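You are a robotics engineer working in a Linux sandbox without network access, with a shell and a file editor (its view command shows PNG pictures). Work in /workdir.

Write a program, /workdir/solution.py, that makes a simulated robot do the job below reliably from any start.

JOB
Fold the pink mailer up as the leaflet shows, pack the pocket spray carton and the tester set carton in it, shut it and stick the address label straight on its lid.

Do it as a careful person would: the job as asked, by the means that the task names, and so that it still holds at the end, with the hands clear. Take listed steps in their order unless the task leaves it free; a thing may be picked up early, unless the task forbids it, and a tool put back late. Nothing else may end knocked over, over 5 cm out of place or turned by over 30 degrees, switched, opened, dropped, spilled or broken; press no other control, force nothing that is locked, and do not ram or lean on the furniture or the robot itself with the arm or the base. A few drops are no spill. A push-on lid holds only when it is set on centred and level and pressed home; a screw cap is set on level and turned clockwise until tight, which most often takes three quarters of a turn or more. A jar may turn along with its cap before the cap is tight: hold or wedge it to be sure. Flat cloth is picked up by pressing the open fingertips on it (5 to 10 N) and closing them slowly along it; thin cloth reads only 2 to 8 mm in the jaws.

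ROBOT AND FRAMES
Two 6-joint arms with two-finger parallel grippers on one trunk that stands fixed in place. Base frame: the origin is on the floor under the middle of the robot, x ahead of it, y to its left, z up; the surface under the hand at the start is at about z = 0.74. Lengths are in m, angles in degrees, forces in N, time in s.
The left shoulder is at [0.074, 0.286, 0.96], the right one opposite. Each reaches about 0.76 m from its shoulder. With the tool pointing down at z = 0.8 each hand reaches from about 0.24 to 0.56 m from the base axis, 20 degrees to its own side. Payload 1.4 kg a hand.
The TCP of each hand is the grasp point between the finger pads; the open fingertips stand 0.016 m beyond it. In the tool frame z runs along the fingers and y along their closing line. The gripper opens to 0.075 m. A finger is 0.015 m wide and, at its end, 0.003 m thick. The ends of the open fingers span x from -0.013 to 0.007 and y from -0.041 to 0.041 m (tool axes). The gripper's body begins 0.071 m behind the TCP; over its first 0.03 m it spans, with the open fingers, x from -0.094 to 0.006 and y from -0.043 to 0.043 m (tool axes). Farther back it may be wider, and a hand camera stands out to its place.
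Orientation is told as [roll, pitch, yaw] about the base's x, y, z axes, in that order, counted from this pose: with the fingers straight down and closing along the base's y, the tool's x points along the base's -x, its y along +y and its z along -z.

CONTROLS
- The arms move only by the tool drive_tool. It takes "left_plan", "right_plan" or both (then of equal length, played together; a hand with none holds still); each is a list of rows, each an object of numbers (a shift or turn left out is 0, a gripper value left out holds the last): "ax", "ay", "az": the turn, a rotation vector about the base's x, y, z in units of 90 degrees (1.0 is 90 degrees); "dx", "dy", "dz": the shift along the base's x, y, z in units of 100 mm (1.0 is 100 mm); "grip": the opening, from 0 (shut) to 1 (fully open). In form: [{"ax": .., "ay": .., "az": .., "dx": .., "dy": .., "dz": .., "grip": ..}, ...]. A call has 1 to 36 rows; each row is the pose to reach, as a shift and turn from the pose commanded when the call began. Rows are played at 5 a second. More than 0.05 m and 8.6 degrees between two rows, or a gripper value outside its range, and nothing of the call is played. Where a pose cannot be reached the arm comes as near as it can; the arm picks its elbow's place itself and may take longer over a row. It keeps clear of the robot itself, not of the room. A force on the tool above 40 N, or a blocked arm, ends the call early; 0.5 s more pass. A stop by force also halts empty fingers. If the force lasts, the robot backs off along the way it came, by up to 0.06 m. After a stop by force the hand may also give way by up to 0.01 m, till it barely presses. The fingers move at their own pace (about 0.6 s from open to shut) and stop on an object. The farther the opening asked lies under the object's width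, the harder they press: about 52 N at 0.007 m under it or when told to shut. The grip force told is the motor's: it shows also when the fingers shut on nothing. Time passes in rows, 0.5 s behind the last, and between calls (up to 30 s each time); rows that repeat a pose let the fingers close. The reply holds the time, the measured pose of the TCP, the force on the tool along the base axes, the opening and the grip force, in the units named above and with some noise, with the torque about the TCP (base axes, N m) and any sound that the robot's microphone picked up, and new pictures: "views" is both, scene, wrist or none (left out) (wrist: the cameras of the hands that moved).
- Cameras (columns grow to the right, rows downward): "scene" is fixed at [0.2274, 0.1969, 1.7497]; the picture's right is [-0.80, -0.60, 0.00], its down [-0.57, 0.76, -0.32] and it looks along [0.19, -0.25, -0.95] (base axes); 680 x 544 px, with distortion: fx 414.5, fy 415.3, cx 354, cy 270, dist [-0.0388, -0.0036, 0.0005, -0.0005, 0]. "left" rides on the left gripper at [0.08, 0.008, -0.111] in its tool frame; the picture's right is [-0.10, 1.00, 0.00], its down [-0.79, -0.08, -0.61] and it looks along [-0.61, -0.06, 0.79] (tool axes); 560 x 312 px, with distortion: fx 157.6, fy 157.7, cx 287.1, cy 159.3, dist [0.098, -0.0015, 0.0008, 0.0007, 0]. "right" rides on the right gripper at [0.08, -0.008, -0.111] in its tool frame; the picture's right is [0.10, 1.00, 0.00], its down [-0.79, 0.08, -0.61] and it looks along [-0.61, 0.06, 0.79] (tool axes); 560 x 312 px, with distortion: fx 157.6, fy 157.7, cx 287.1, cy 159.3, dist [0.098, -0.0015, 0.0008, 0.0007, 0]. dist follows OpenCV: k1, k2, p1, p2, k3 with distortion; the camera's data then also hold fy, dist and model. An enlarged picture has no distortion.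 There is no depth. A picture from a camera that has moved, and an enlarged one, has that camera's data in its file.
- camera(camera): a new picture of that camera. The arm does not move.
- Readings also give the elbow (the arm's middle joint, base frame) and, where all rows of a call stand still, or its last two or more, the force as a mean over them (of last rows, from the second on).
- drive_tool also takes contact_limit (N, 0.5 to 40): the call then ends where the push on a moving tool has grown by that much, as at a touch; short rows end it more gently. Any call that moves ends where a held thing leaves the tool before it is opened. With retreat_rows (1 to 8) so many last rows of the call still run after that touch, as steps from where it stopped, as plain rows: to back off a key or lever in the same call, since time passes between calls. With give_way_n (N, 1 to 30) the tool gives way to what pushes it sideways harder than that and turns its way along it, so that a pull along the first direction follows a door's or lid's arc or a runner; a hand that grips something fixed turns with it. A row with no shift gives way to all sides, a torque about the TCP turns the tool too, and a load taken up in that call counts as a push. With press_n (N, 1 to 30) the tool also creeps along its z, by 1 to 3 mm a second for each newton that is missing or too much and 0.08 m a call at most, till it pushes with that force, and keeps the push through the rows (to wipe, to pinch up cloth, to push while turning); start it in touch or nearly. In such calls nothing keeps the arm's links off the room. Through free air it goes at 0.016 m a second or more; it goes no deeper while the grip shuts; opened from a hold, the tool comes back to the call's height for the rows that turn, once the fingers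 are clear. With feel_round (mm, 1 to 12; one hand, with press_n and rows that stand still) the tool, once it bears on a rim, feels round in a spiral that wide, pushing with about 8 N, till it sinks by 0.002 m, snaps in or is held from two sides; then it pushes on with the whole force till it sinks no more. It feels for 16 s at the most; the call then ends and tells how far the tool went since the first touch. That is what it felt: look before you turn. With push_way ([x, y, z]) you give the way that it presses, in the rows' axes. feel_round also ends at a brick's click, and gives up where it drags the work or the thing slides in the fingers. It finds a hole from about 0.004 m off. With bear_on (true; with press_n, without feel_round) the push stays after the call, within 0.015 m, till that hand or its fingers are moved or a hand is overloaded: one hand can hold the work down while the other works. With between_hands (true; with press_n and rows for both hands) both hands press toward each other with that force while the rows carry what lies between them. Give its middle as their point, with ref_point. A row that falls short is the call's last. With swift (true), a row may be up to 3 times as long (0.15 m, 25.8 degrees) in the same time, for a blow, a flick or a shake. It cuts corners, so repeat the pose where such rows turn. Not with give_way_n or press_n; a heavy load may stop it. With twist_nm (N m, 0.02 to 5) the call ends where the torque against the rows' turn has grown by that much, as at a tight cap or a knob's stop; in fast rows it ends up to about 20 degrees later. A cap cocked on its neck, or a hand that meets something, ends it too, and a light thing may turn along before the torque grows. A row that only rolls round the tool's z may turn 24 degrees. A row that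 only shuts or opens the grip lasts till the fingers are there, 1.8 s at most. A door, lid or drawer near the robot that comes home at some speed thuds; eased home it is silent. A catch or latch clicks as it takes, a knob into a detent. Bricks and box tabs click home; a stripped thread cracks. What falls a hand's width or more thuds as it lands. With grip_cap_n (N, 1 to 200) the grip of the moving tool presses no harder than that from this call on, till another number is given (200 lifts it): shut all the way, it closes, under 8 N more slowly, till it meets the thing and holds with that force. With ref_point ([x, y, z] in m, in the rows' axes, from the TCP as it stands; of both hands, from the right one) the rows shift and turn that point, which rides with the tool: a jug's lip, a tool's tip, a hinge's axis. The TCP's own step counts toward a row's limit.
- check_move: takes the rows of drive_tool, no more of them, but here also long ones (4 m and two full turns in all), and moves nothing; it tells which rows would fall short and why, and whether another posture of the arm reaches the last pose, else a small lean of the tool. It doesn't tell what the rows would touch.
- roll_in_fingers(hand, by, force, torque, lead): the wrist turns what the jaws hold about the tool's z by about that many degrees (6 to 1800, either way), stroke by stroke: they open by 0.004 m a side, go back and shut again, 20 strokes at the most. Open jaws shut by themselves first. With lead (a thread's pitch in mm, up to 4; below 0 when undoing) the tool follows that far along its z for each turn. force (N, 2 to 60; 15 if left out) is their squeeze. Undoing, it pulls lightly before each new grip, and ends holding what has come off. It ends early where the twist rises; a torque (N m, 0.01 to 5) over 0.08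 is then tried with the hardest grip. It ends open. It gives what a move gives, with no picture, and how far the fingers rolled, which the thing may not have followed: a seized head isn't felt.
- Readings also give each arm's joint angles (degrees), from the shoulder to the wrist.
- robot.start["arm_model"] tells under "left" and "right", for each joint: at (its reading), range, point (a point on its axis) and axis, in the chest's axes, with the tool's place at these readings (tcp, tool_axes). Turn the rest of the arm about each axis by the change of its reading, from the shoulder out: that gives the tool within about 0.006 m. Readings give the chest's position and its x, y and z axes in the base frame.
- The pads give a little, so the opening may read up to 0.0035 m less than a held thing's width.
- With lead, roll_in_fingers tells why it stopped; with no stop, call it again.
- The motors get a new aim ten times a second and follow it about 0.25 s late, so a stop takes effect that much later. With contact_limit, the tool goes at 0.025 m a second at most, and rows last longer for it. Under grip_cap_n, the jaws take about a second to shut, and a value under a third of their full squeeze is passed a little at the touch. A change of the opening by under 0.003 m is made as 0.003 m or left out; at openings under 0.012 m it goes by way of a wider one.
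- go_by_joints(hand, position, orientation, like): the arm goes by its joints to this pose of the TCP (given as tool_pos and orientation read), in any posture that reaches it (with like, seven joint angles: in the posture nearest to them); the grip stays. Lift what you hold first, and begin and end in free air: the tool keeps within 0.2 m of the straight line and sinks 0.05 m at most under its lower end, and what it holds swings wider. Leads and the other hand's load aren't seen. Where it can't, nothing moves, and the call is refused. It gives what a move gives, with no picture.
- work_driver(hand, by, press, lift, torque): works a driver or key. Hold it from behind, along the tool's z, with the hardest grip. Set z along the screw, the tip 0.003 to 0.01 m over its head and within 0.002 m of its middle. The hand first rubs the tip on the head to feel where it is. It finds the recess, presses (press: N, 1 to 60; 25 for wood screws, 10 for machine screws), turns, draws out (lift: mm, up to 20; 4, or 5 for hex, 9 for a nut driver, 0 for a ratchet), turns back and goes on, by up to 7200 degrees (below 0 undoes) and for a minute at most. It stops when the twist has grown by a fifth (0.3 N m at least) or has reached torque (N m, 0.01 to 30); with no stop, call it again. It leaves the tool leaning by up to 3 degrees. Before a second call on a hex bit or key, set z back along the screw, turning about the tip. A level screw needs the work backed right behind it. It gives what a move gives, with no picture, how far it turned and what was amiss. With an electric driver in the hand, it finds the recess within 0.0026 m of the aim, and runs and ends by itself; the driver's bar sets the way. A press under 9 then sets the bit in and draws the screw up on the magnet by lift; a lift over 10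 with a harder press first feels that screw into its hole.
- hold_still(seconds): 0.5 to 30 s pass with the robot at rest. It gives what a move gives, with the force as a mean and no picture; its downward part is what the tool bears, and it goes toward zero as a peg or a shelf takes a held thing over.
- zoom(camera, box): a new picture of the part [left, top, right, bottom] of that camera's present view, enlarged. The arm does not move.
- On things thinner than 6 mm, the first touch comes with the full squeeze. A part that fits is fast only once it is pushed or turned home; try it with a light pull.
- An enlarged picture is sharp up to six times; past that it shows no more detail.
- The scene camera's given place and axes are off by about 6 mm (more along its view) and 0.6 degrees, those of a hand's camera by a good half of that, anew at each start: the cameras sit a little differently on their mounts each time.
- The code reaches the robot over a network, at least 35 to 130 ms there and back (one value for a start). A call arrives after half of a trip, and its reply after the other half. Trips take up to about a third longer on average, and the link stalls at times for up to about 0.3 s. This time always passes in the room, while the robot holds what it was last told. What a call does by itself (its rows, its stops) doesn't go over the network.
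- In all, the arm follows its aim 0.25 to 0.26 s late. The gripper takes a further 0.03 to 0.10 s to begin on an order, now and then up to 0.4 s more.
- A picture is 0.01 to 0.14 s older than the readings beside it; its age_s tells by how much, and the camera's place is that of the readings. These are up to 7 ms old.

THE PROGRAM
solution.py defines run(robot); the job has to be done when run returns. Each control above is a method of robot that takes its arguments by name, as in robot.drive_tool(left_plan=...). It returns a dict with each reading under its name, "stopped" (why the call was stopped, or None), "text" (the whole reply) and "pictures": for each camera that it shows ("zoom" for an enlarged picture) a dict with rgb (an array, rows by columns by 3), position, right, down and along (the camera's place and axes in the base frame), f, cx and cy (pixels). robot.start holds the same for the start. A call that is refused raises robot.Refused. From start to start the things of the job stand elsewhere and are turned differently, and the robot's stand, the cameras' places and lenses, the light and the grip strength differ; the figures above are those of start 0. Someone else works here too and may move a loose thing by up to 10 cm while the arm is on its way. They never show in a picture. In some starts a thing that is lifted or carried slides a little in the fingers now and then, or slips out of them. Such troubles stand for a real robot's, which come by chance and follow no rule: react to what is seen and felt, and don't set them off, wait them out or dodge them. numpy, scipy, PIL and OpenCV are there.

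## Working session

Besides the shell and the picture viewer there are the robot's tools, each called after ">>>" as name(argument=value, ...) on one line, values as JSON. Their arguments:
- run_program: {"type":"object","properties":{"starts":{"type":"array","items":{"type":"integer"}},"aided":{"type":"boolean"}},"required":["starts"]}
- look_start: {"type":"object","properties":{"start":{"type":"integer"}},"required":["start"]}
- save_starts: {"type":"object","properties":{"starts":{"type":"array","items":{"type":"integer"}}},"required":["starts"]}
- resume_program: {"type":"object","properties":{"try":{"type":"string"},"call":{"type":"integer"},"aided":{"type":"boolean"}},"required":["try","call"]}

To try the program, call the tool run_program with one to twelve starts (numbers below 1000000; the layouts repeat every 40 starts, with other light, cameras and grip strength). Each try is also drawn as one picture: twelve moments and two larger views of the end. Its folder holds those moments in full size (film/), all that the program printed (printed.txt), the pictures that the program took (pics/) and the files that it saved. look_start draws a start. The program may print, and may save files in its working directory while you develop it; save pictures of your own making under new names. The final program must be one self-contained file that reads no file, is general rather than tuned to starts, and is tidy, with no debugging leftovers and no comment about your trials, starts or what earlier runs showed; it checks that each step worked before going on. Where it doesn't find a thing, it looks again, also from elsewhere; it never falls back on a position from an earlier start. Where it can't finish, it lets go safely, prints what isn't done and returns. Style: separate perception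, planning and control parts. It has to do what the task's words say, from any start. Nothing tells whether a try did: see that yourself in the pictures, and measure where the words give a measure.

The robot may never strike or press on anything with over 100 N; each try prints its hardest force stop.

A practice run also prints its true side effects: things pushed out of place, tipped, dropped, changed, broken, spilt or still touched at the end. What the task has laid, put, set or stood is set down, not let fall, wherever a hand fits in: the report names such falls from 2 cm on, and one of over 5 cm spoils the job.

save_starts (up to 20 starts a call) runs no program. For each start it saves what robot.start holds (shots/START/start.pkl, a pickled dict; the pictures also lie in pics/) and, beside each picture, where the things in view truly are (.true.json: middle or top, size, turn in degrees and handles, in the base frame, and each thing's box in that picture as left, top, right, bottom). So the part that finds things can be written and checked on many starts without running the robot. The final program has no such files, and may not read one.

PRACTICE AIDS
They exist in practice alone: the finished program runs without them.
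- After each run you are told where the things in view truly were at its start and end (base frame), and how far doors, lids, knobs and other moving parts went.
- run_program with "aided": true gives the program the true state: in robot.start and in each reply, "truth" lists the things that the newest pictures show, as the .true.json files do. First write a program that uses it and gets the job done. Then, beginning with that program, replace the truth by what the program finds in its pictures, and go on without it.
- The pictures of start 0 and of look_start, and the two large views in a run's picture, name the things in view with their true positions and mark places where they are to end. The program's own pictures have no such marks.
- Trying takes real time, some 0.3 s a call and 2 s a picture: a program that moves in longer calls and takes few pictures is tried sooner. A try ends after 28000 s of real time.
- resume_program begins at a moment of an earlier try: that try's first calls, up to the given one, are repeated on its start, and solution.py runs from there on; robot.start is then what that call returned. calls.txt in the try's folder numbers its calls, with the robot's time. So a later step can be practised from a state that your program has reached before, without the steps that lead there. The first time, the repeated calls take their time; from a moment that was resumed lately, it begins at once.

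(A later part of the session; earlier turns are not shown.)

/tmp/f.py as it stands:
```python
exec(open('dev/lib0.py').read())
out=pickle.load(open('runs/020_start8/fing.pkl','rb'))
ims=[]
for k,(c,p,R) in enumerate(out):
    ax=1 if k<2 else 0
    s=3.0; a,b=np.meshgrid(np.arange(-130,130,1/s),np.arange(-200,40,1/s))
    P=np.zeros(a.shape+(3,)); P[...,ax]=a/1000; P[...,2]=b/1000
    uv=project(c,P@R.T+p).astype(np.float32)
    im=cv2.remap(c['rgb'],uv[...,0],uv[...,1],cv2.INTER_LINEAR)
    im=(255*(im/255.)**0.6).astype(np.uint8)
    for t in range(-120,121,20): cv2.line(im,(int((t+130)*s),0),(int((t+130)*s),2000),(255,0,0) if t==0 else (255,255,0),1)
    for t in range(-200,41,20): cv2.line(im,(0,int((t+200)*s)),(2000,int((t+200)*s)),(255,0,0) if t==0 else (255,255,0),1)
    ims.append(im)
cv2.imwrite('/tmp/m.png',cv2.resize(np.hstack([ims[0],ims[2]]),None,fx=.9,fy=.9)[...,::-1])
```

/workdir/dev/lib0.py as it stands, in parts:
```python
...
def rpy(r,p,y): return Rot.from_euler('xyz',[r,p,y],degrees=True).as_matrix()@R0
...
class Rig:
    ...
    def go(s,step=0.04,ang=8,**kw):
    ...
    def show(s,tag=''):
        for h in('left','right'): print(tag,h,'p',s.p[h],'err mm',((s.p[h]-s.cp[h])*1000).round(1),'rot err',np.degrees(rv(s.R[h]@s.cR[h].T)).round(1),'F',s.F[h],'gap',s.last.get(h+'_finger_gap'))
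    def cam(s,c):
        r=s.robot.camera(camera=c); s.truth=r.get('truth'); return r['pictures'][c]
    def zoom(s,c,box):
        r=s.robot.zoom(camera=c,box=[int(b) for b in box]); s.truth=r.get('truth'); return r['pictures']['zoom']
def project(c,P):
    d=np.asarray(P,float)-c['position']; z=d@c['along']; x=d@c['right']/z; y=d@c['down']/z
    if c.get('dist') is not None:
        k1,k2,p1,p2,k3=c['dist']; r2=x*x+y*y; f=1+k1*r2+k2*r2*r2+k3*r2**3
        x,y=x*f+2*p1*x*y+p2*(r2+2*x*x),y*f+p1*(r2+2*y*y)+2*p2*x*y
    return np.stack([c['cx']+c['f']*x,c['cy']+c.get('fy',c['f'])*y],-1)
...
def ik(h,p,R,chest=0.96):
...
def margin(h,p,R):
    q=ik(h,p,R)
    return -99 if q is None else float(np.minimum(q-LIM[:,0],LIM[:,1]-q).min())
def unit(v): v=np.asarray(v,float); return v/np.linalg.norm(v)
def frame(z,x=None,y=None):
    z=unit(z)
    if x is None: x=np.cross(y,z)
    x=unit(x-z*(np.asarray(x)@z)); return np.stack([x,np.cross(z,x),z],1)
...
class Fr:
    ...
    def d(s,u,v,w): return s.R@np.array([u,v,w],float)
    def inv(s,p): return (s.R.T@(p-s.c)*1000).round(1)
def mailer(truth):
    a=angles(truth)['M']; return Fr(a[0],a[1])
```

View /tmp/m.png

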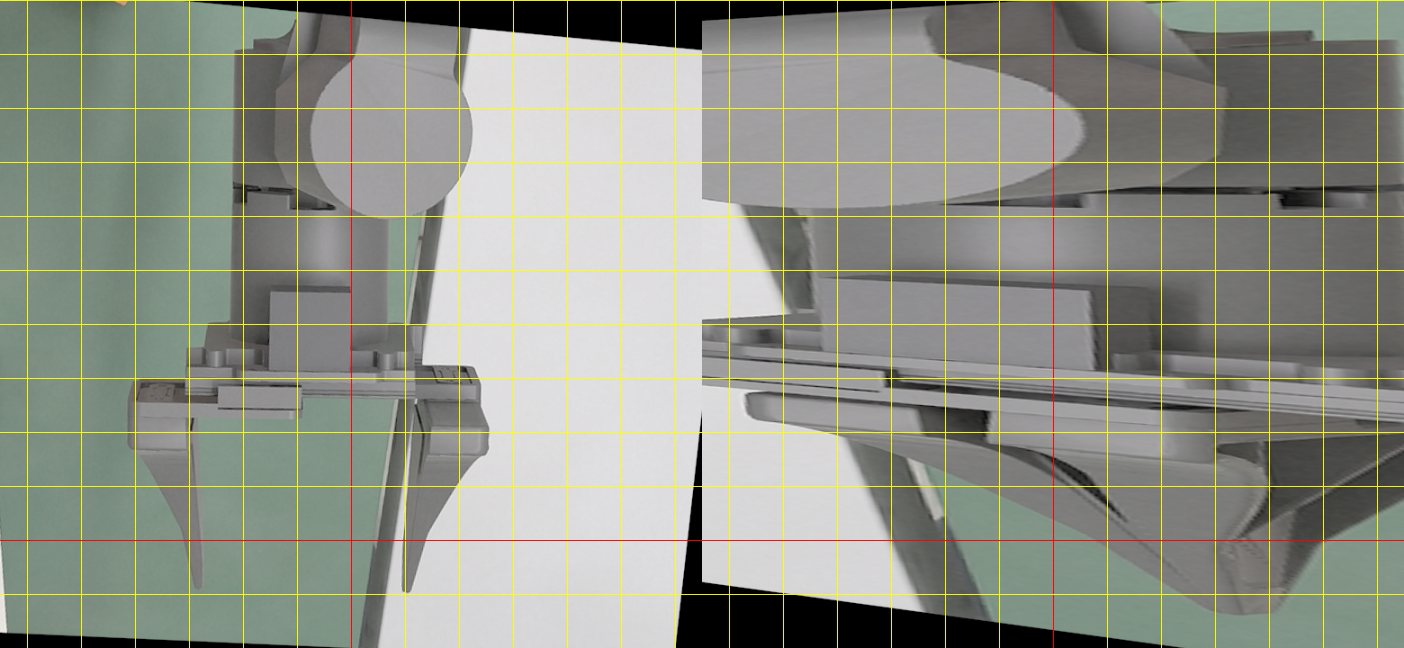

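```bash
cd /workdir && cat > dev/e1.py <<'EOF'
def run(robot):
    r=Rig(robot)
    r.go(left=[([0.40,0.30,1.0],rpy(0,0,0),1)],right=[([0.25,-0.45,1.0],rpy(0,0,0),1)])
    c=r.cam('scene'); out=[]
    P=np.array([0.62,0.3,1.2]); v=unit(P-c['position'])
    z=unit(np.cross(v,[0,-1,0])); z=z*np.sign(z[0])
    Ry_=frame(z,y=v)
    print(margin('left',P,Ry_))
    r.go(left=[(P,frame(z,x=v),0),(P,Ry_,0),(P,Ry_,0)]); r.show()
    u,w=project(c,P+Ry_@[-0.0,0,-0.09])
    out.append((r.zoom('scene',[max(0,u-125),max(0,w-100),u+125,w+100]),r.p['left'],r.R['left']))
    pickle.dump(out,open('fing.pkl','wb'))
EOF
cat dev/lib0.py dev/e1.py > solution.py; python3 - <<'EOF'
exec(open('/workdir/dev/lib0.py').read())
c=np.array([-0.1094, -0.0357, 2.0796])
for P in ([0.62,0.3,1.2],[0.65,0.3,1.1],[0.7,0.3,1.1],[0.6,0.3,1.3]):
    P=np.array(P); v=unit(P-c); z=unit(np.cross(v,[0,-1,0])); z=z*np.sign(z[0]); print(P,ik('left',P,frame(z,y=v)))
EOF
```

```text
[0.62 0.3  1.2 ] [ -5.6819  30.5384 104.5604 -84.9044  94.3709  77.2621]
[0.65 0.3  1.1 ] [ -5.3706  47.5789 100.4886 -95.973   94.2422  78.1421]
[0.7 0.3 1.1] [ -4.8164  57.789   81.0742 -88.5282  93.7111  78.2738]
[0.6 0.3 1.3] [ -5.8636  20.1056  97.3482 -69.9042  94.3334  76.288 ]
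```

```bash
cd /workdir && sed -i 's/\[0.62,0.3,1.2\]/[0.6,0.3,1.3]/' dev/e1.py && cat >> dev/e1.py <<'EOF'
    r.go(left=[([0.40,0.30,1.0],rpy(0,0,0),1)])
    r.go(left=[([0.25,0.45,1.0],rpy(0,0,0),1)])
    data=[('scene',r.cam('scene'),r.truth)]
    c=data[0][1]; M=mailer(r.truth); uv=project(c,[M(a,b,0) for a in(-215,215) for b in(-115,265)])
    data.append(('zoom',r.zoom('scene',[*np.maximum(uv.min(0),0),*np.minimum(uv.max(0),[680,544])]),None))
    for h,sg in(('left',1),('right',-1)):
        for (x,y,z,ro,pi,ya) in [(0.38,0.05,0.86,0,0,0),(0.38,0.05,0.80,0,0,-40),(0.40,0.05,0.80,0,0,-90),(0.40,0.05,0.80,0,0,50),(0.42,0.05,0.80,-30,0,0),(0.42,0.0,0.80,0,-25,0),(0.42,-0.05,0.80,-25,-25,0),(0.42,0.1,0.80,25,0,0),(0.42,0.1,0.80,0,20,0),(0.50,0.1,0.85,0,-20,0),(0.32,0.1,0.82,0,0,0),(0.42,0.05,0.80,0,-30,-90),(0.42,0.05,0.95,0,0,0),(0.38,0.05,0.86,0,0,0)]:
            p=[x,y*sg-0.02,z];R=rpy(ro*sg,pi,ya*sg)
            o=r.go(**{h:[(p,R,1),(p,R,1)]})
            data.append((h,r.cam(h),r.q[h],r.p[h],r.R[h]))
        data.append((h+'z',r.zoom(h,[200,100,380,200]),r.q[h],r.p[h],r.R[h]))
        r.go(**{h:[([0.25,0.45*sg,1.0],rpy(0,0,0),1)]})
    pickle.dump((data,robot.start['arm_model']),open('cal.pkl','wb'))
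EOF
cat dev/lib0.py dev/e1.py > solution.py
```

```text
(no output)
```

>>> run_program(starts=[8,48,7], aided=true)

```text
start 8: the program ran to its end; ended at 91 s after 68 calls; force stops 0; side effects: none; picture: runs/021_start8/film.png
truly, at the start (base frame, m): pink mailer middle [0.373, -0.042, 0.741], turned -104.0 degrees; pocket spray carton middle [0.312, 0.27, 0.749], turned -3.0 degrees; pink mailer inside top [0.377, -0.043, 0.742], turned -104.0 degrees; tester set carton middle [0.465, 0.223, 0.748], turned -25.0 degrees; address label middle [0.395, -0.377, 0.815], turned -66.0 degrees; pink mailer right front ear middle [0.271, -0.127, 0.741], turned to -0.0 degrees (shut 90.0, open 0.0); pink mailer right outer wall middle [0.345, -0.156, 0.741], turned to -0.0 degrees (shut 90.0, open 0.0); pink mailer right wall top middle [0.337, -0.187, 0.741], turned to -0.0 degrees (shut 90.0, open 0.0); pink mailer right inner wall middle [0.33, -0.217, 0.741], turned to -0.0 degrees (shut 90.0, open 0.0); pink mailer front wall middle [0.295, -0.023, 0.741], turned to 0.0 degrees (shut 90.0, open 0.0); pink mailer right back ear middle [0.424, -0.165, 0.741], turned to 0.0 degrees (shut 90.0, open 0.0); pink mailer back wall middle [0.451, -0.062, 0.741], turned to -0.0 degrees (shut 90.0, open 0.0); pink mailer left front ear middle [0.321, 0.08, 0.741], turned to -0.0 degrees (shut 90.0, open 0.0); pink mailer right lid wing middle [0.505, -0.176, 0.741], turned to 0.0 degrees (shut 90.0, open 0.0); pink mailer left outer wall middle [0.4, 0.071, 0.741], turned to -0.0 degrees (shut 90.0, open 0.0); pink mailer left wall top middle [0.408, 0.102, 0.741], turned to -0.0 degrees (shut 90.0, open 0.0)
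truly, at the end (base frame, m): pink mailer middle [0.373, -0.042, 0.741], turned -104.0 degrees; pocket spray carton middle [0.312, 0.27, 0.749], turned -3.0 degrees; pink mailer inside top [0.377, -0.043, 0.742], turned -104.0 degrees; tester set carton middle [0.465, 0.223, 0.748], turned -25.0 degrees; address label middle [0.395, -0.377, 0.815], turned -66.0 degrees; label feeder middle [0.435, -0.36, 0.777], turned -66.0 degrees; pink mailer right inner wall middle [0.33, -0.217, 0.741], turned to -0.0 degrees (shut 90.0, open 0.0); pink mailer right wall top middle [0.337, -0.187, 0.741], turned to -0.0 degrees (shut 90.0, open 0.0); pink mailer right outer wall middle [0.345, -0.156, 0.741], turned to -0.0 degrees (shut 90.0, open 0.0); pink mailer right front ear middle [0.271, -0.127, 0.741], turned to -0.0 degrees (shut 90.0, open 0.0); pink mailer right back ear middle [0.424, -0.165, 0.741], turned to 0.0 degrees (shut 90.0, open 0.0); pink mailer left inner wall middle [0.415, 0.132, 0.741], turned to -0.0 degrees (shut 90.0, open 0.0)
truly, parts that move: pink mailer right front ear turns from 90 (shut) to 0 (open) degrees: -0 at the start, -0 to -0 on the way, -0 at the end; pink mailer right outer wall turns from 90 (shut) to 0 (open) degrees: -0 at the start, -0 to -0 on the way, -0 at the end; pink mailer right wall top turns from 90 (shut) to 0 (open) degrees: -0 at the start, -0 to -0 on the way, -0 at the end; pink mailer right inner wall turns from 90 (shut) to 0 (open) degrees: -0 at the start, -0 to -0 on the way, -0 at the end; pink mailer front wall turns from 90 (shut) to 0 (open) degrees: 0 at the start, 0 to 0 on the way, 0 at the end; pink mailer right back ear turns from 90 (shut) to 0 (open) degrees: 0 at the start, 0 to 0 on the way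, 0 at the end; pink mailer back wall turns from 90 (shut) to 0 (open) degrees: -0 at the start, -0 to -0 on the way, -0 at the end; pink mailer left front ear turns from 90 (shut) to 0 (open) degrees: -0 at the start, -0 to -0 on the way, -0 at the end
18.095751451567267
 left p [0.5995 0.2992 1.2997] err mm [-0.5 -0.8 -0.3] rot err [0.1 0.2 0. ] F [-0.1 -0.5  0.5] gap 0.0
 right p [ 0.249  -0.4512  0.9995] err mm [-1.  -1.2 -0.5] rot err [-0.3  0.  -0.3] F [-0.6  1.  -0.8] gap 0.0751
TEXT ['left hand out of reach, approached as far as the arm can: row 4 (row 4: joint 4 at its end (1 is at the shoulder); short by 0.001 m and 8.0 degrees)']
TEXT ['left hand out of reach, approached as far as the arm can: row 11 (row 11: joint 4 at its end (1 is at the shoulder); short by 0.014 m and 8.0 degrees)']

start 48: the program ran to its end; ended at 86 s after 68 calls; force stops 0; side effects: none; picture: runs/021_start48/film.png
truly, at the start (base frame, m): pink mailer middle [0.373, -0.042, 0.741], turned -104.0 degrees; pocket spray carton middle [0.312, 0.27, 0.749], turned -3.0 degrees; pink mailer inside top [0.377, -0.043, 0.742], turned -104.0 degrees; tester set carton middle [0.465, 0.223, 0.748], turned -25.0 degrees; address label middle [0.395, -0.377, 0.815], turned -66.0 degrees; pink mailer right front ear middle [0.271, -0.127, 0.741], turned to -0.0 degrees (shut 90.0, open 0.0); pink mailer front wall middle [0.295, -0.023, 0.741], turned to 0.0 degrees (shut 90.0, open 0.0); pink mailer right outer wall middle [0.345, -0.156, 0.741], turned to -0.0 degrees (shut 90.0, open 0.0); pink mailer left front ear middle [0.321, 0.08, 0.741], turned to -0.0 degrees (shut 90.0, open 0.0); pink mailer right wall top middle [0.337, -0.187, 0.741], turned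 to -0.0 degrees (shut 90.0, open 0.0); pink mailer left inner wall middle [0.415, 0.132, 0.741], turned to -0.0 degrees (shut 90.0, open 0.0); pink mailer left wall top middle [0.408, 0.102, 0.741], turned to -0.0 degrees (shut 90.0, open 0.0); pink mailer right inner wall middle [0.33, -0.217, 0.741], turned to -0.0 degrees (shut 90.0, open 0.0); pink mailer left outer wall middle [0.4, 0.071, 0.741], turned to -0.0 degrees (shut 90.0, open 0.0); pink mailer right back ear middle [0.424, -0.165, 0.741], turned to 0.0 degrees (shut 90.0, open 0.0); pink mailer back wall middle [0.451, -0.062, 0.741], turned to -0.0 degrees (shut 90.0, open 0.0)
truly, at the end (base frame, m): pink mailer middle [0.373, -0.042, 0.741], turned -104.0 degrees; pocket spray carton middle [0.312, 0.27, 0.749], turned -3.0 degrees; pink mailer inside top [0.377, -0.043, 0.742], turned -104.0 degrees; tester set carton middle [0.465, 0.223, 0.748], turned -25.0 degrees; address label middle [0.395, -0.377, 0.815], turned -66.0 degrees; label feeder middle [0.435, -0.36, 0.777], turned -66.0 degrees; pink mailer right inner wall middle [0.33, -0.217, 0.741], turned to -0.0 degrees (shut 90.0, open 0.0); pink mailer right wall top middle [0.337, -0.187, 0.741], turned to -0.0 degrees (shut 90.0, open 0.0); pink mailer right outer wall middle [0.345, -0.156, 0.741], turned to -0.0 degrees (shut 90.0, open 0.0); pink mailer right front ear middle [0.271, -0.127, 0.741], turned to -0.0 degrees (shut 90.0, open 0.0); pink mailer right back ear middle [0.424, -0.165, 0.741], turned to 0.0 degrees (shut 90.0, open 0.0)
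truly, parts that move: pink mailer right front ear turns from 90 (shut) to 0 (open) degrees: -0 at the start, -0 to -0 on the way, -0 at the end; pink mailer front wall turns from 90 (shut) to 0 (open) degrees: 0 at the start, 0 to 0 on the way, 0 at the end; pink mailer right outer wall turns from 90 (shut) to 0 (open) degrees: -0 at the start, -0 to -0 on the way, -0 at the end; pink mailer left front ear turns from 90 (shut) to 0 (open) degrees: -0 at the start, -0 to -0 on the way, -0 at the end; pink mailer right wall top turns from 90 (shut) to 0 (open) degrees: -0 at the start, -0 to -0 on the way, -0 at the end; pink mailer left inner wall turns from 90 (shut) to 0 (open) degrees: -0 at the start, -0 to -0 on the way, -0 at the end; pink mailer left wall top turns from 90 (shut) to 0 (open) degrees: -0 at the start, -0 to -0 on the way, -0 at the end; pink mailer right inner wall turns from 90 (shut) to 0 (open) degrees: -0 at the start, -0 to -0 on the way, -0 at the end
27.356100646042044
 left p [0.5999 0.2983 1.3002] err mm [-0.1 -1.7  0.2] rot err [ 0.1 -0.1  0.1] F [-5.8  0.2 -3. ] gap 0.0
 right p [ 0.2474 -0.4508  0.9987] err mm [-2.6 -0.8 -1.3] rot err [-0.1  0.1 -0.2] F [-0.8  1.3 -0.5] gap 0.075
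TEXT ['left hand out of reach, approached as far as the arm can: row 4 (row 4: joint 4 at its end (1 is at the shoulder); short by 0.002 m and 8.0 degrees)']
TEXT ['left hand out of reach, approached as far as the arm can: row 11 (row 11: joint 4 at its end (1 is at the shoulder); short by 0.013 m and 8.0 degrees)']

start 7: the program ran to its end; ended at 86 s after 68 calls; force stops 0; side effects: none; picture: runs/021_start7/film.png
truly, at the start (base frame, m): pink mailer middle [0.374, 0.027, 0.741], turned -110.0 degrees; pocket spray carton middle [0.369, 0.295, 0.749], turned -34.0 degrees; pink mailer inside top [0.378, 0.025, 0.742], turned -110.0 degrees; tester set carton middle [0.517, 0.297, 0.748], turned -145.0 degrees; address label middle [0.433, -0.366, 0.815], turned -95.0 degrees; pink mailer left front ear middle [0.335, 0.153, 0.741], turned to -0.0 degrees (shut 90.0, open 0.0); pink mailer left wall top middle [0.424, 0.167, 0.741], turned to -0.0 degrees (shut 90.0, open 0.0); pink mailer left inner wall middle [0.434, 0.196, 0.741], turned to -0.0 degrees (shut 90.0, open 0.0); pink mailer left outer wall middle [0.413, 0.136, 0.741], turned to -0.0 degrees (shut 90.0, open 0.0); pink mailer right front ear middle [0.264, -0.047, 0.741], turned to -0.0 degrees (shut 90.0, open 0.0); pink mailer right wall top middle [0.324, -0.114, 0.741], turned to -0.0 degrees (shut 90.0, open 0.0); pink mailer right outer wall middle [0.335, -0.083, 0.741], turned to -0.0 degrees (shut 90.0, open 0.0); pink mailer right inner wall middle [0.314, -0.143, 0.741], turned to -0.0 degrees (shut 90.0, open 0.0); pink mailer front wall middle [0.298, 0.053, 0.741], turned to 0.0 degrees (shut 90.0, open 0.0); pink mailer left back ear middle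 [0.484, 0.101, 0.741], turned to 0.0 degrees (shut 90.0, open 0.0); pink mailer right back ear middle [0.413, -0.1, 0.741], turned to 0.0 degrees (shut 90.0, open 0.0)
truly, at the end (base frame, m): pink mailer middle [0.374, 0.027, 0.741], turned -110.0 degrees; pocket spray carton middle [0.369, 0.295, 0.749], turned -34.0 degrees; pink mailer inside top [0.378, 0.025, 0.742], turned -110.0 degrees; tester set carton middle [0.517, 0.297, 0.748], turned -145.0 degrees; address label middle [0.433, -0.366, 0.815], turned -95.0 degrees; label feeder middle [0.476, -0.369, 0.777], turned -95.0 degrees; pink mailer left front ear middle [0.335, 0.153, 0.741], turned to -0.0 degrees (shut 90.0, open 0.0); pink mailer right inner wall middle [0.314, -0.143, 0.741], turned to -0.0 degrees (shut 90.0, open 0.0); pink mailer left inner wall middle [0.434, 0.196, 0.741], turned to -0.0 degrees (shut 90.0, open 0.0); pink mailer left wall top middle [0.424, 0.167, 0.741], turned to -0.0 degrees (shut 90.0, open 0.0); pink mailer right wall top middle [0.324, -0.114, 0.741], turned to -0.0 degrees (shut 90.0, open 0.0); pink mailer left outer wall middle [0.413, 0.136, 0.741], turned to -0.0 degrees (shut 90.0, open 0.0)
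truly, parts that move: pink mailer left front ear turns from 90 (shut) to 0 (open) degrees: -0 at the start, -0 to -0 on the way, -0 at the end; pink mailer left wall top turns from 90 (shut) to 0 (open) degrees: -0 at the start, -0 to -0 on the way, -0 at the end; pink mailer left inner wall turns from 90 (shut) to 0 (open) degrees: -0 at the start, -0 to -0 on the way, -0 at the end; pink mailer left outer wall turns from 90 (shut) to 0 (open) degrees: -0 at the start, -0 to -0 on the way, -0 at the end; pink mailer right front ear turns from 90 (shut) to 0 (open) degrees: -0 at the start, -0 to -0 on the way, -0 at the end; pink mailer right wall top turns from 90 (shut) to 0 (open) degrees: -0 at the start, -0 to -0 on the way, -0 at the end; pink mailer right outer wall turns from 90 (shut) to 0 (open) degrees: -0 at the start, -0 to -0 on the way, -0 at the end; pink mailer right inner wall turns from 90 (shut) to 0 (open) degrees: -0 at the start, -0 to -0 on the way, -0 at the end
10.255867736902175
 left p [0.5995 0.301  1.3003] err mm [-0.5  1.   0.3] rot err [0.1 0.1 0.2] F [-3.  -1.3  0.1] gap 0.0
 right p [ 0.2485 -0.4511  0.9992] err mm [-1.5 -1.1 -0.8] rot err [-0.3  0.4 -0.1] F [-0.2  1.4 -0.9] gap 0.075
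TEXT ['left hand out of reach, approached as far as the arm can: row 4 (row 4: joint 4 at its end (1 is at the shoulder); short by 0.002 m and 7.0 degrees)']
TEXT ['left hand out of reach, approached as far as the arm can: row 11 (row 11: joint 4 at its end (1 is at the shoulder); short by 0.006 m and 3.0 degrees)']
```

```bash
ls /workdir/runs | tail -3
```

```text
021_start48
021_start7
021_start8
```

```bash
cd /workdir && rm -f /tmp/m.png && ls -la --time-style=full-iso runs/021_start*/cal.pkl && sed -i "s#runs/020_start8#runs/021_start8#; s/ax=1 if k<2 else 0/ax=0/; s/cv2.resize(np.hstack(\[ims\[0\],ims\[2\]\]),None,fx=.9,fy=.9)/ims[0]/; s/np.arange(-130,130,1\/s)/np.arange(-130,150,1\/s)/; s/np.arange(-200,40,1\/s)/np.arange(-220,40,1\/s)/; s/(t+200)/(t+220)/g" /tmp/f.py && python3 /tmp/f.py
```

```text
-rw-r--r-- 1 agent agent 17972262 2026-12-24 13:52:11.016229474 +0000 runs/021_start48/cal.pkl
-rw-r--r-- 1 agent agent 17972008 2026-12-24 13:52:10.414407885 +0000 runs/021_start7/cal.pkl
-rw-r--r-- 1 agent agent 17972262 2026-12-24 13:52:11.224229474 +0000 runs/021_start8/cal.pkl
```

View /tmp/m.png

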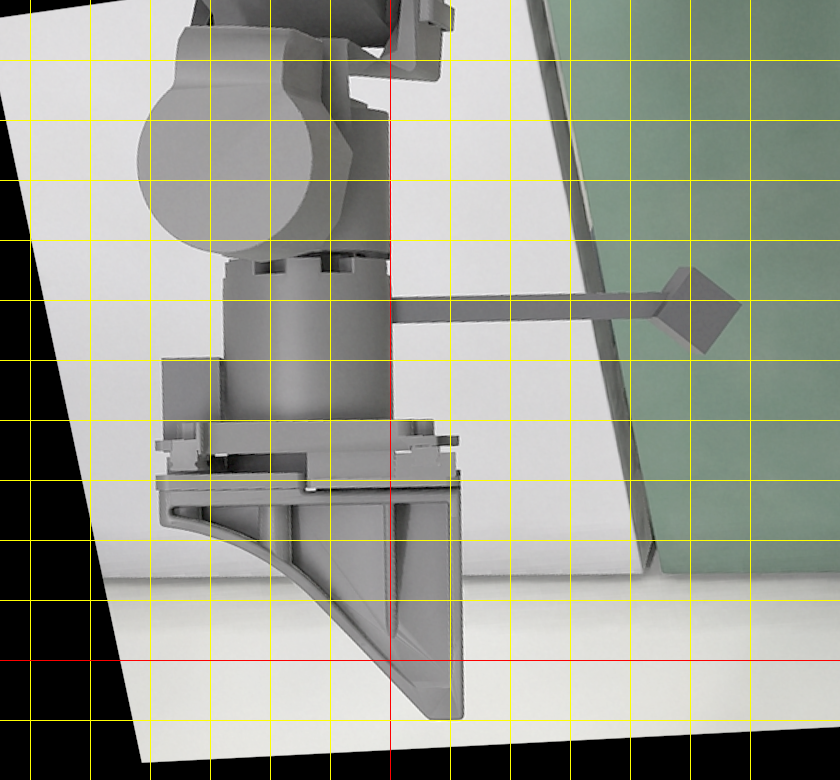

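```bash
cd /workdir && rm -f /tmp/m.png && cat > /tmp/f.py <<'EOF'
exec(open('dev/lib0.py').read())
data,am=pickle.load(open('runs/021_start8/cal.pkl','rb'))
ims=[d[1]['rgb'] for d in data if d[0]=='left']
z=[d[1]['rgb'] for d in data if d[0]=='leftz'][0]
cv2.imwrite('/tmp/m.png',np.vstack([np.hstack([ims[0],ims[1]]),np.hstack([ims[5],z])])[...,::-1])
print({k:v for k,v in data[2][1].items() if k!='rgb'})
EOF
python3 /tmp/f.py
```

```text
{'position': array([0.2982, 0.0384, 0.9711]), 'right': array([ 0.098 ,  0.9952, -0.0116]), 'down': array([ 0.7859, -0.0702,  0.6144]), 'along': array([ 0.6107, -0.0694, -0.7889]), 'f': 157.6, 'cx': 287.1, 'cy': 159.3, 'fy': 157.7, 'dist': array([ 0.098 , -0.0015,  0.0008,  0.0007,  0.    ]), 'model': 'radial', 'age_s': 0.048}
```

View /tmp/m.png

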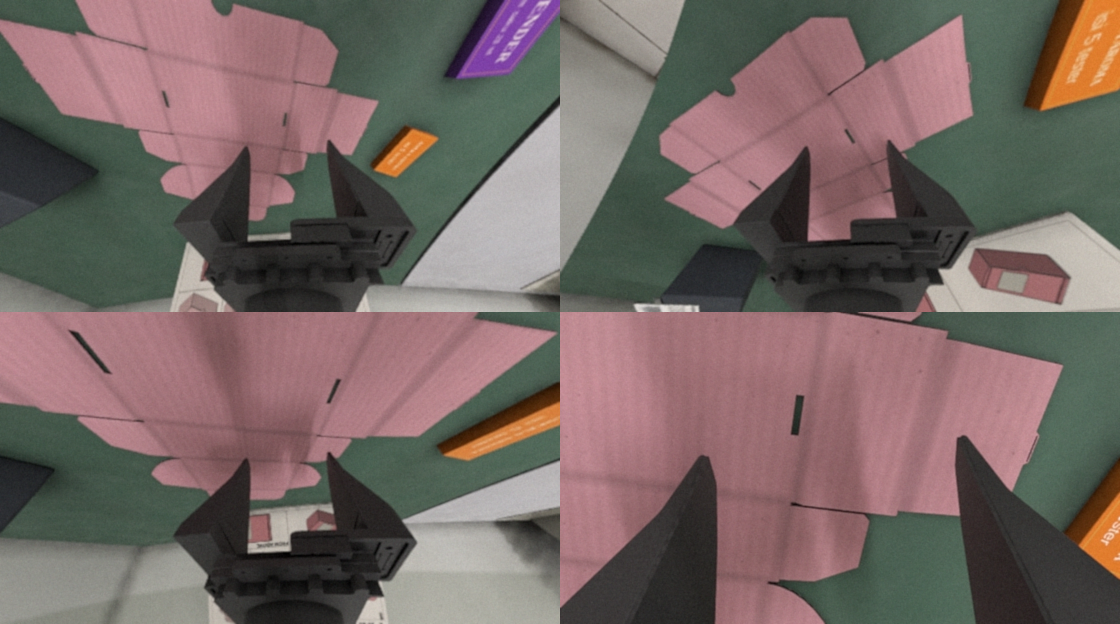

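```bash
mkdir -p /workdir/src && cd /workdir && cat > src/a_base.py <<'EOF'
"""Fold the pink mailer, pack both cartons, shut it and stick the label on its lid.

All lengths inside the program are millimetres and all angles degrees.
Mailer axes: u to the right, v from the front wall towards the lid, w upwards.
"""
import cv2
import numpy as np
from scipy.spatial.transform import Rotation

# ============================================================== geometry

TABLE = 740.0
HANDS = ('left', 'right')
SIDE = {'left': 1, 'right': -1}
DOWN = np.diag([-1.0, 1.0, -1.0])


class Failure(Exception):
    """A step that could not be made to work."""


def vec(*parts):
    return np.array(parts, float)


def unit(v):
    v = np.asarray(v, float)
    return v / np.linalg.norm(v)


def sind(angle):
    return np.sin(np.radians(angle))


def cosd(angle):
    return np.cos(np.radians(angle))


def wrap(angle, period=360):
    return (angle + period / 2) % period - period / 2


def turn(rotvec):
    """Rotation matrix of a rotation vector given in degrees."""
    return cv2.Rodrigues(np.radians(np.asarray(rotvec, float)))[0]


def turn_of(matrix):
    return Rotation.from_matrix(matrix).as_rotvec(degrees=True)


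def pose(position=(0, 0, 0), rotation=np.eye(3)):
    out = np.eye(4)
    out[:3, :3], out[:3, 3] = rotation, position
    return out


def about(point, rotvec):
    """The rigid motion that turns about an axis through a point."""
    rotation = turn(rotvec)
    return pose(point - rotation @ point, rotation)


def flat_pose(x, y, yaw):
    return pose((x, y, TABLE), turn((0, 0, yaw)))


def inverse(frame):
    return pose(-frame[:3, :3].T @ frame[:3, 3], frame[:3, :3].T)


def apply(frame, points):
    return np.asarray(points, float) @ frame[:3, :3].T + frame[:3, 3]


def arc(centre, radius, first, last, count):
    return [(centre[0] + radius * cosd(a), centre[1] + radius * sind(a))
            for a in np.linspace(first, last, count)]


def along_edges(polygon, spacing):
    """Evenly spaced points on a polygon's edges, with the direction of their edge."""
    points, ways = [], []
    for a, b in zip(polygon, np.roll(polygon, -1, 0)):
        count = max(1, round(np.linalg.norm(b - a) / spacing))
        points += [a + (b - a) * (k + 0.5) / count for k in range(count)]
        ways += [unit(b - a)] * count
    return np.array(points), np.array(ways)


# ============================================================== the mailer's shape

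CARD = 1.6
HALF_U, HALF_V = 87.0, 51.3
WALL = 58.5
EAR_U, WING_U = 84.2, 77.2
TOP_U, INNER_U, FLAP_END = 145.5, 151.4, 208.3
LID_V, TUCK_V, TUCK_END = 109.7, 209.4, 262.5


class Panel:
    """One flat piece of the blank and the crease that joins it to its parent."""

    def __init__(self, parent, pivot, axis, outline):
        self.parent = parent
        self.pivot, self.axis = vec(*pivot, CARD / 2), vec(*axis, 0)
        self.outline = np.array([(u, v, CARD / 2) for u, v in outline])


def mailer_panels():
    """The panels by name; '+' marks those on the +u side and '-' those opposite."""
    def both_sides(half):
        return half + [(-u, v) for u, v in half[::-1]]

    panels = {
        'base': Panel(None, (0, 0), (0, 0), both_sides([(HALF_U, -HALF_V), (HALF_U, HALF_V)])),
        'front': Panel('base', (0, -HALF_V), (-1, 0), both_sides(
            arc((0, -LID_V), 11, 75, 0, 4) + [(85, -LID_V), (85, -HALF_V)])),
        'back': Panel('base', (0, HALF_V), (1, 0), both_sides([(85, HALF_V), (85, LID_V)])),
        'lid': Panel('back', (0, LID_V), (1, 0), both_sides([(78, LID_V), (78, TUCK_V)])),
        'tuck': Panel('lid', (0, TUCK_V), (1, 0), both_sides(
            [(73, TUCK_V)] + arc((53, TUCK_END - 20), 20, 0, 90, 5)))}
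    ear = [(EAR_U, 54), (127, 54), (131.3, 58), (131.3, 92), (106, 107), (EAR_U, 108.5)]
    wing = [(WING_U, 112.5), (86, 114), (92, 116.5), (102, 123.3), (113, 134.7), (122, 146.7),
            (127.3, 155.5), (127.3, 187), (WING_U, 204.5)]
    for mark, s in (('+', 1), ('-', -1)):
        def add(name, parent, outline):
            panels[name + mark] = Panel(parent, (s * outline[0][0], 0), (0, -s),
                                        [(s * u, v) for u, v in outline])

        def strip(u0, v0, u1, v1):
            return [(u0, -v0), (u1, -v1), (u1, v1), (u0, v0)]

        add('front ear', 'front', [(u, -v) for u, v in ear])
        add('back ear', 'back', ear)
        add('outer', 'base', strip(HALF_U, 52.5, TOP_U, 52.5))
        add('top', 'outer' + mark, strip(TOP_U, 48.7, INNER_U, 48.7))
        add('inner', 'top' + mark, strip(INNER_U, 48.3, FLAP_END, 45.5))
        add('wing', 'lid', wing)
    return panels


PANELS = mailer_panels()
CREASES = [name for name in PANELS if name != 'base']


def panel_frames(base, folds):
    """For each panel, the motion that takes it from the flat blank to its folded place."""
    frames = {'base': base}
    for name in CREASES:
        panel = PANELS[name]
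        angle = folds.get(name, 0)
        frames[name] = frames[panel.parent]
        if angle:
            frames[name] = frames[name] @ about(panel.pivot, panel.axis * angle)
    return frames
EOF
cat > /tmp/cal1.py <<'EOF'
import pickle,sys
exec(open('/workdir/src/a_base.py').read())
from scipy.ndimage import map_coordinates
np.set_printoptions(precision=1,suppress=True,linewidth=200)
class View:
    def __init__(s,c):
        s.rgb=c['rgb']; s.frame=pose(np.array(c['position'])*1000,Rotation.from_matrix(np.stack([c['right'],c['down'],c['along']],1)).as_matrix())
        s.f=vec(c['f'],c.get('fy',c['f'])); s.c=vec(c['cx'],c['cy']); s.dist=c.get('dist')
        im=cv2.GaussianBlur(s.rgb.astype(np.float32),(0,0),0.7); s.red=im[...,0]-im[...,1]; s.hue=np.log((im[...,0]+5)/(im[...,1]+5)); s.blue=np.log((im[...,2]+5)/(im[...,1]+5))
    def proj(s,P,frame):
        d=apply(inverse(frame),P); z=np.maximum(d[...,2],5); x=d[...,0]/z; y=d[...,1]/z
        if s.dist is not None:
            k1,k2,p1,p2,_=s.dist; r2=np.minimum(x*x+y*y,6); f=1+k1*r2+k2*r2*r2
            x,y=x*f+2*p1*x*y+p2*(r2+2*x*x),y*f+p1*(r2+2*y*y)+2*p2*x*y
        return np.stack([x,y],-1)*s.f+s.c
# outline of flat blank
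S=4; m=np.zeros((420*S,460*S),np.uint8)
for p in PANELS.values(): cv2.fillPoly(m,[np.round((p.outline[:,:2]+[230,130])*S).astype(np.int32)],1)
PT=[];NR=[]
for p in PANELS.values():
    a,w=along_edges(p.outline,4)
    for sg in(1,-1):
        n=np.cross(w,[0,0,sg]); ok=np.ones(len(a),bool)
        for k in (1.5,4,7):
            q=np.round(((a+n*k)[:,:2]+[230,130])*S).astype(int); ok&=m[q[:,1],q[:,0]]==0
        PT+=list(a[ok]);NR+=list(n[ok])
PT=np.array(PT);NR=np.array(NR)
def match(v,cam,base,reach):
    P=apply(base,PT); N=NR@base[:3,:3].T
    P=P+np.where(((cam[:3,3]-P)*N).sum(1)>0,-.8,.8)[:,None]*[0,0,1]
    p=v.proj(P,cam); t=v.proj(P+np.cross(N,[0,0,1]),cam)-p; n=np.stack([t[:,1],-t[:,0]],1); n/=np.linalg.norm(n,axis=1)[:,None]+1e-9
    n*=np.sign(((v.proj(P+N,cam)-p)*n).sum(1))[:,None]
    H,W=v.red.shape; ok=(p[:,0]>4)&(p[:,1]>4)&(p[:,0]<W-5)&(p[:,1]<H-5)&(apply(inverse(cam),P)[:,2]>30)
    idx=np.nonzero(ok)[0]; P,p,n=P[ok],p[ok],n[ok]
    s=np.arange(-reach-3,reach+3.1,0.5); q=p[:,None]+n[:,None]*s[None,:,None]
    get=lambda im: map_coordinates(im,[q[...,1],q[...,0]],order=1,mode='nearest')
    red,hue,blue=get(v.red),get(v.hue),get(v.blue)
    g=red[:,4:-8]-red[:,8:-4]
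    good=(hue[:,:-12]>0.2)&(abs(blue[:,:-12])<0.4)&(hue[:,12:]<-0.15)
    sc=g*good*(1-0.3*abs(s[6:-6])/reach); k=np.clip(sc.argmax(1),1,g.shape[1]-2); i=np.arange(len(k))
    a,b,c=g[i,k-1],g[i,k],g[i,k+1]; off=s[6:-6][k]+0.5*np.clip(0.5*(a-c)/np.minimum(a-2*b+c,-1e-6),-1,1)
    ok=sc[i,k]>10
    return P[ok],(p+n*off[:,None])[ok],n[ok],idx[ok]
def gn(fun,x,prior,scale,its=4):
    for _ in range(its):
        r=fun(x); J=np.stack([(fun(x+0.01*e)-r)/0.01 for e in np.eye(len(x))],1); w=1/(1+(r/scale)**2)
        A=J.T@(J*w[:,None])+np.diag(prior**-2.); x=x-np.linalg.solve(A,J.T@(w*r)+x/prior**2)
    return x,fun(x),A
def fitcam(v,base,centre,reaches=(25,20,14,10,6,4,3,3)):
    x=np.zeros(6); cam=lambda x: pose(x[:3])@about(centre,x[3:])@v.frame
    for reach in reaches:
        P,q,n,idx=match(v,cam(x),base,reach)
        x,r,A=gn(lambda x:((v.proj(P,cam(x))-q)*n).sum(1),x,vec(10,10,10,4,4,4),reach/4)
    return x,r,A,idx,cam(x)
def truebase(truth):
    th=[t for t in (truth['things'] if isinstance(truth,dict) else truth) if t['name']=='pink mailer'][0]
    return flat_pose(th['centre'][0]*1000,th['centre'][1]*1000,th['yaw'])
if __name__=='__main__':
  for run in sys.argv[1:]:
    data,am=pickle.load(open(f'/workdir/runs/{run}/cal.pkl','rb')); base=truebase(data[0][2]); out=[]
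    for d in data[1:]:
        v=View(d[1]); centre=base[:3,3] if d[0]=='zoom' else d[3]*1000
        if d[0].endswith('z'): continue
        x,r,A,idx,cam=fitcam(v,base,centre)
        print(d[0][0],x,'n',len(r),'rms %.2f'%np.sqrt(np.mean(r**2)),'sd',(np.sqrt(np.diag(np.linalg.inv(A)))*.5).max().round(1),np.delete(d[2],2).round(0) if d[0]!='zoom' else '')
        out.append((d[0],d[2:],v.frame,cam,A))
    pickle.dump((out,am),open(f'/tmp/{run}.pkl','wb'))
EOF
python3 /tmp/cal1.py 021_start8 021_start48
```

```text
z [ 3.7 13.5 -3.3  0.  -0.1 -0.2] n 380 rms 0.55 sd 0.3 
l [ 0.2 10.8  1.1  1.9  2.8  1.1] n 267 rms 0.40 sd 0.2 [37. 44. 71. 64. 90. 37.]
l [ 1.6 14.   1.2  2.3  3.2  1.1] n 186 rms 0.60 sd 0.2 [40. 51. 72. 56. 90.  0.]
l [ 4.2 15.5  0.1  2.7  2.6  1.2] n 178 rms 0.42 sd 0.1 [ 43.  51.  73.  56.  90. -47.]
l [-1.3  6.3 -1.8  1.7  2.5  0.7] n 126 rms 0.35 sd 0.4 [33. 46. 83. 52. 90. 82.]
l [-1.7  7.7 -2.8  1.6  3.9  0.7] n 192 rms 0.44 sd 0.2 [25. 46. 88. 32. 63. 28.]
l [-0.9 12.5 -6.7  1.7  2.9  0.6] n 197 rms 0.31 sd 0.3 [ 44.  45.  84.  33. 107.  41.]
l [ -1.1  11.8 -11.3   2.    3.3   0.4] n 160 rms 0.27 sd 0.5 [42. 42. 95.  8. 87. 37.]
l [-0.7  7.6  1.8  1.8  1.6  0.8] n 107 rms 0.33 sd 0.5 [ 36.  68.  44.  83. 110.  38.]
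l [-3.2  8.   1.3  1.6  2.6  1. ] n 185 rms 0.40 sd 0.2 [28. 73. 36. 81. 88. 28.]
l [-3.4  5.5 -0.4  1.1  2.8  1. ] n 170 rms 0.39 sd 0.6 [27. 46. 66. 57. 99. 27.]
l [1.7 9.9 3.  1.8 2.5 1.2] n 268 rms 0.33 sd 0.2 [ 36.  31. 101.  55.  89.  36.]
l [ 1.4 14.4 -5.9  2.4  3.5  0.8] n 248 rms 0.30 sd 0.1 [ 35.  32. 102.  29.  73. -51.]
l [-0.9  9.  -0.5  1.9  2.7  0.9] n 276 rms 0.46 sd 0.4 [35. 49. 44. 84. 89. 20.]
l [0.2 9.4 1.9 1.9 2.6 1. ] n 279 rms 0.39 sd 0.2 [36. 45. 71. 69. 89. 37.]
r [-0.8  0.3 -2.2 -1.8 -1.1 -1.5] n 226 rms 0.45 sd 0.4 [32. 38. 80. 61. 89. 32.]
r [ 1.  -4.5 -1.4 -1.8 -1.2 -1.4] n 174 rms 0.41 sd 0.1 [36. 45. 83. 52. 90. -3.]
r [ 4.1 -4.9 -0.3 -2.2 -1.2 -1.4] n 148 rms 0.32 sd 0.1 [ 39.  46.  83.  52.  90. -51.]
r [-1.1 -0.1 -2.7 -1.5 -1.2 -1. ] n 192 rms 0.60 sd 0.2 [28. 42. 90. 48. 90. 78.]
r [-2.9 -0.6 -3.9 -2.1  0.  -1.5] n 169 rms 0.32 sd 0.2 [20. 43. 92. 33. 62. 23.]
r [-1.4 -1.8 -3.2 -1.  -1.  -1.6] n 202 rms 0.33 sd 0.3 [ 40.  39.  94.  27. 106.  38.]
r [-1.5 -2.2 -5.7 -1.2 -0.3 -1.8] n 144 rms 0.28 sd 0.3 [ 38.  38. 103.   5.  84.  34.]
r [ 0.2  2.  -0.8 -1.6 -1.8 -1.1] n 148 rms 0.39 sd 0.4 [ 32.  60.  58.  75. 111.  34.]
r [-1.1  0.2 -1.5 -2.4 -1.1 -0.8] n 116 rms 0.57 sd 0.3 [22. 69. 44. 85. 83. 20.]
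r [-2.2 -1.9 -2.6 -1.  -0.6 -1.7] n 161 rms 0.32 sd 0.4 [23. 42. 78. 42. 98. 22.]
r [ 0.1 -2.6 -1.6 -1.6 -1.  -1.3] n 212 rms 0.51 sd 0.2 [ 31.  27. 109.  44.  90.  31.]
r [ 1.7 -6.3 -3.3 -2.3 -0.1 -1.1] n 167 rms 0.34 sd 0.7 [ 27.  35. 101.  28.  64. -59.]
r [-1.6  3.1 -2.6 -2.1 -0.9 -1.3] n 222 rms 0.34 sd 0.7 [30. 48. 44. 88. 90. 30.]
r [-0.8  0.  -2.3 -2.  -1.1 -1.6] n 223 rms 0.45 sd 0.4 [32. 40. 79. 62. 90. 32.]
z [21.3 15.5 -7.5  0.7 -1.1 -0. ] n 376 rms 0.53 sd 0.3 
l [ 1.  12.6 -0.6  2.   2.4  0.7] n 247 rms 0.37 sd 0.2 [36. 44. 70. 65. 90. 36.]
l [ 4.3 15.  -0.3  2.2  2.8  0.8] n 181 rms 0.58 sd 0.2 [40. 51. 72. 57. 90.  0.]
l [ 7.1 13.8 -1.4  2.2  2.5  0.9] n 172 rms 0.32 sd 0.1 [ 42.  52.  72.  57.  90. -47.]
l [-3.   8.7 -2.6  2.2  2.7  0.3] n 122 rms 0.33 sd 0.4 [33. 46. 83. 52. 90. 82.]
l [-0.6  9.8 -6.5  1.7  3.5  0.6] n 185 rms 0.41 sd 0.2 [25. 46. 88. 32. 63. 28.]
l [ 1.  15.3 -7.3  2.   2.5  0.5] n 188 rms 0.31 sd 0.3 [ 44.  45.  84.  32. 107.  41.]
l [  1.3  13.5 -12.8   2.1   3.    0.4] n 155 rms 0.25 sd 0.5 [42. 42. 95.  8. 86. 37.]
l [ 0.4 10.2  1.8  2.   1.6  0.4] n 109 rms 0.37 sd 0.4 [ 36.  69.  42.  83. 110.  38.]
l [-1.6 11.4 -0.1  1.6  2.3  0.6] n 179 rms 0.43 sd 0.2 [28. 73. 35. 80. 89. 28.]
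l [2.9 6.4 2.5 0.7 1.6 0.7] n 165 rms 0.37 sd 0.6 [27. 45. 67. 57. 99. 27.]
l [ 2.5 12.7  1.4  2.1  2.2  0.8] n 262 rms 0.34 sd 0.2 [ 36.  30. 102.  55.  89.  36.]
l [ 4.6 12.1 -6.2  1.8  3.2  0.6] n 241 rms 0.32 sd 0.1 [ 35.  32. 103.  29.  73. -51.]
l [ 1.1 11.7 -2.1  1.9  2.3  0.6] n 263 rms 0.42 sd 0.4 [35. 49. 44. 84. 89. 20.]
l [ 2.1 13.2  0.7  2.   2.3  0.8] n 262 rms 0.38 sd 0.2 [36. 45. 71. 68. 89. 36.]
r [ 0.6  5.1 -2.3 -2.2 -1.1 -1.3] n 218 rms 0.41 sd 0.4 [32. 39. 79. 62. 90. 32.]
r [-0.9  1.3 -1.8 -2.1 -1.2 -1.2] n 170 rms 0.33 sd 0.2 [36. 45. 83. 52. 90. -4.]
r [-1.5 -2.  -0.7 -2.2 -1.2 -1.3] n 139 rms 0.29 sd 0.2 [ 39.  46.  83.  52.  90. -51.]
r [ 3.2  1.2 -2.5 -1.7 -1.  -0.9] n 190 rms 0.52 sd 0.2 [28. 42. 90. 48. 90. 78.]
r [-1.1  3.6 -2.2 -2.3 -0.1 -1.2] n 162 rms 0.26 sd 0.2 [20. 43. 92. 33. 62. 23.]
r [ 0.3  3.3 -2.3 -1.5 -1.  -1.5] n 196 rms 0.34 sd 0.3 [ 40.  39.  94.  27. 106.  38.]
r [-0.7  3.1 -3.4 -1.7 -0.4 -1.7] n 140 rms 0.26 sd 0.3 [ 38.  38. 103.   5.  84.  34.]
r [ 1.6  5.8 -2.8 -1.8 -1.6 -0.8] n 167 rms 0.30 sd 0.3 [ 32.  60.  59.  74. 111.  34.]
r [ 1.   4.  -3.1 -2.5 -1.1 -0.5] n 125 rms 0.54 sd 0.2 [22. 70. 43. 86. 83. 20.]
r [-0.7  2.9 -1.9 -1.4 -0.5 -1.5] n 162 rms 0.30 sd 0.4 [23. 42. 78. 43. 98. 22.]
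r [ 1.2  2.5 -1.8 -2.  -1.  -1.2] n 209 rms 0.45 sd 0.2 [ 31.  27. 109.  44.  90.  30.]
r [-4.2 -3.1 -2.4 -2.2 -0.5 -1.2] n 158 rms 0.30 sd 0.7 [ 27.  36. 101.  28.  64. -59.]
r [-0.4  7.4 -2.6 -2.3 -1.  -1.1] n 222 rms 0.31 sd 0.7 [30. 48. 44. 88. 90. 30.]
r [ 0.6  4.2 -2.5 -2.3 -1.  -1.3] n 216 rms 0.45 sd 0.4 [32. 40. 79. 62. 90. 32.]
```

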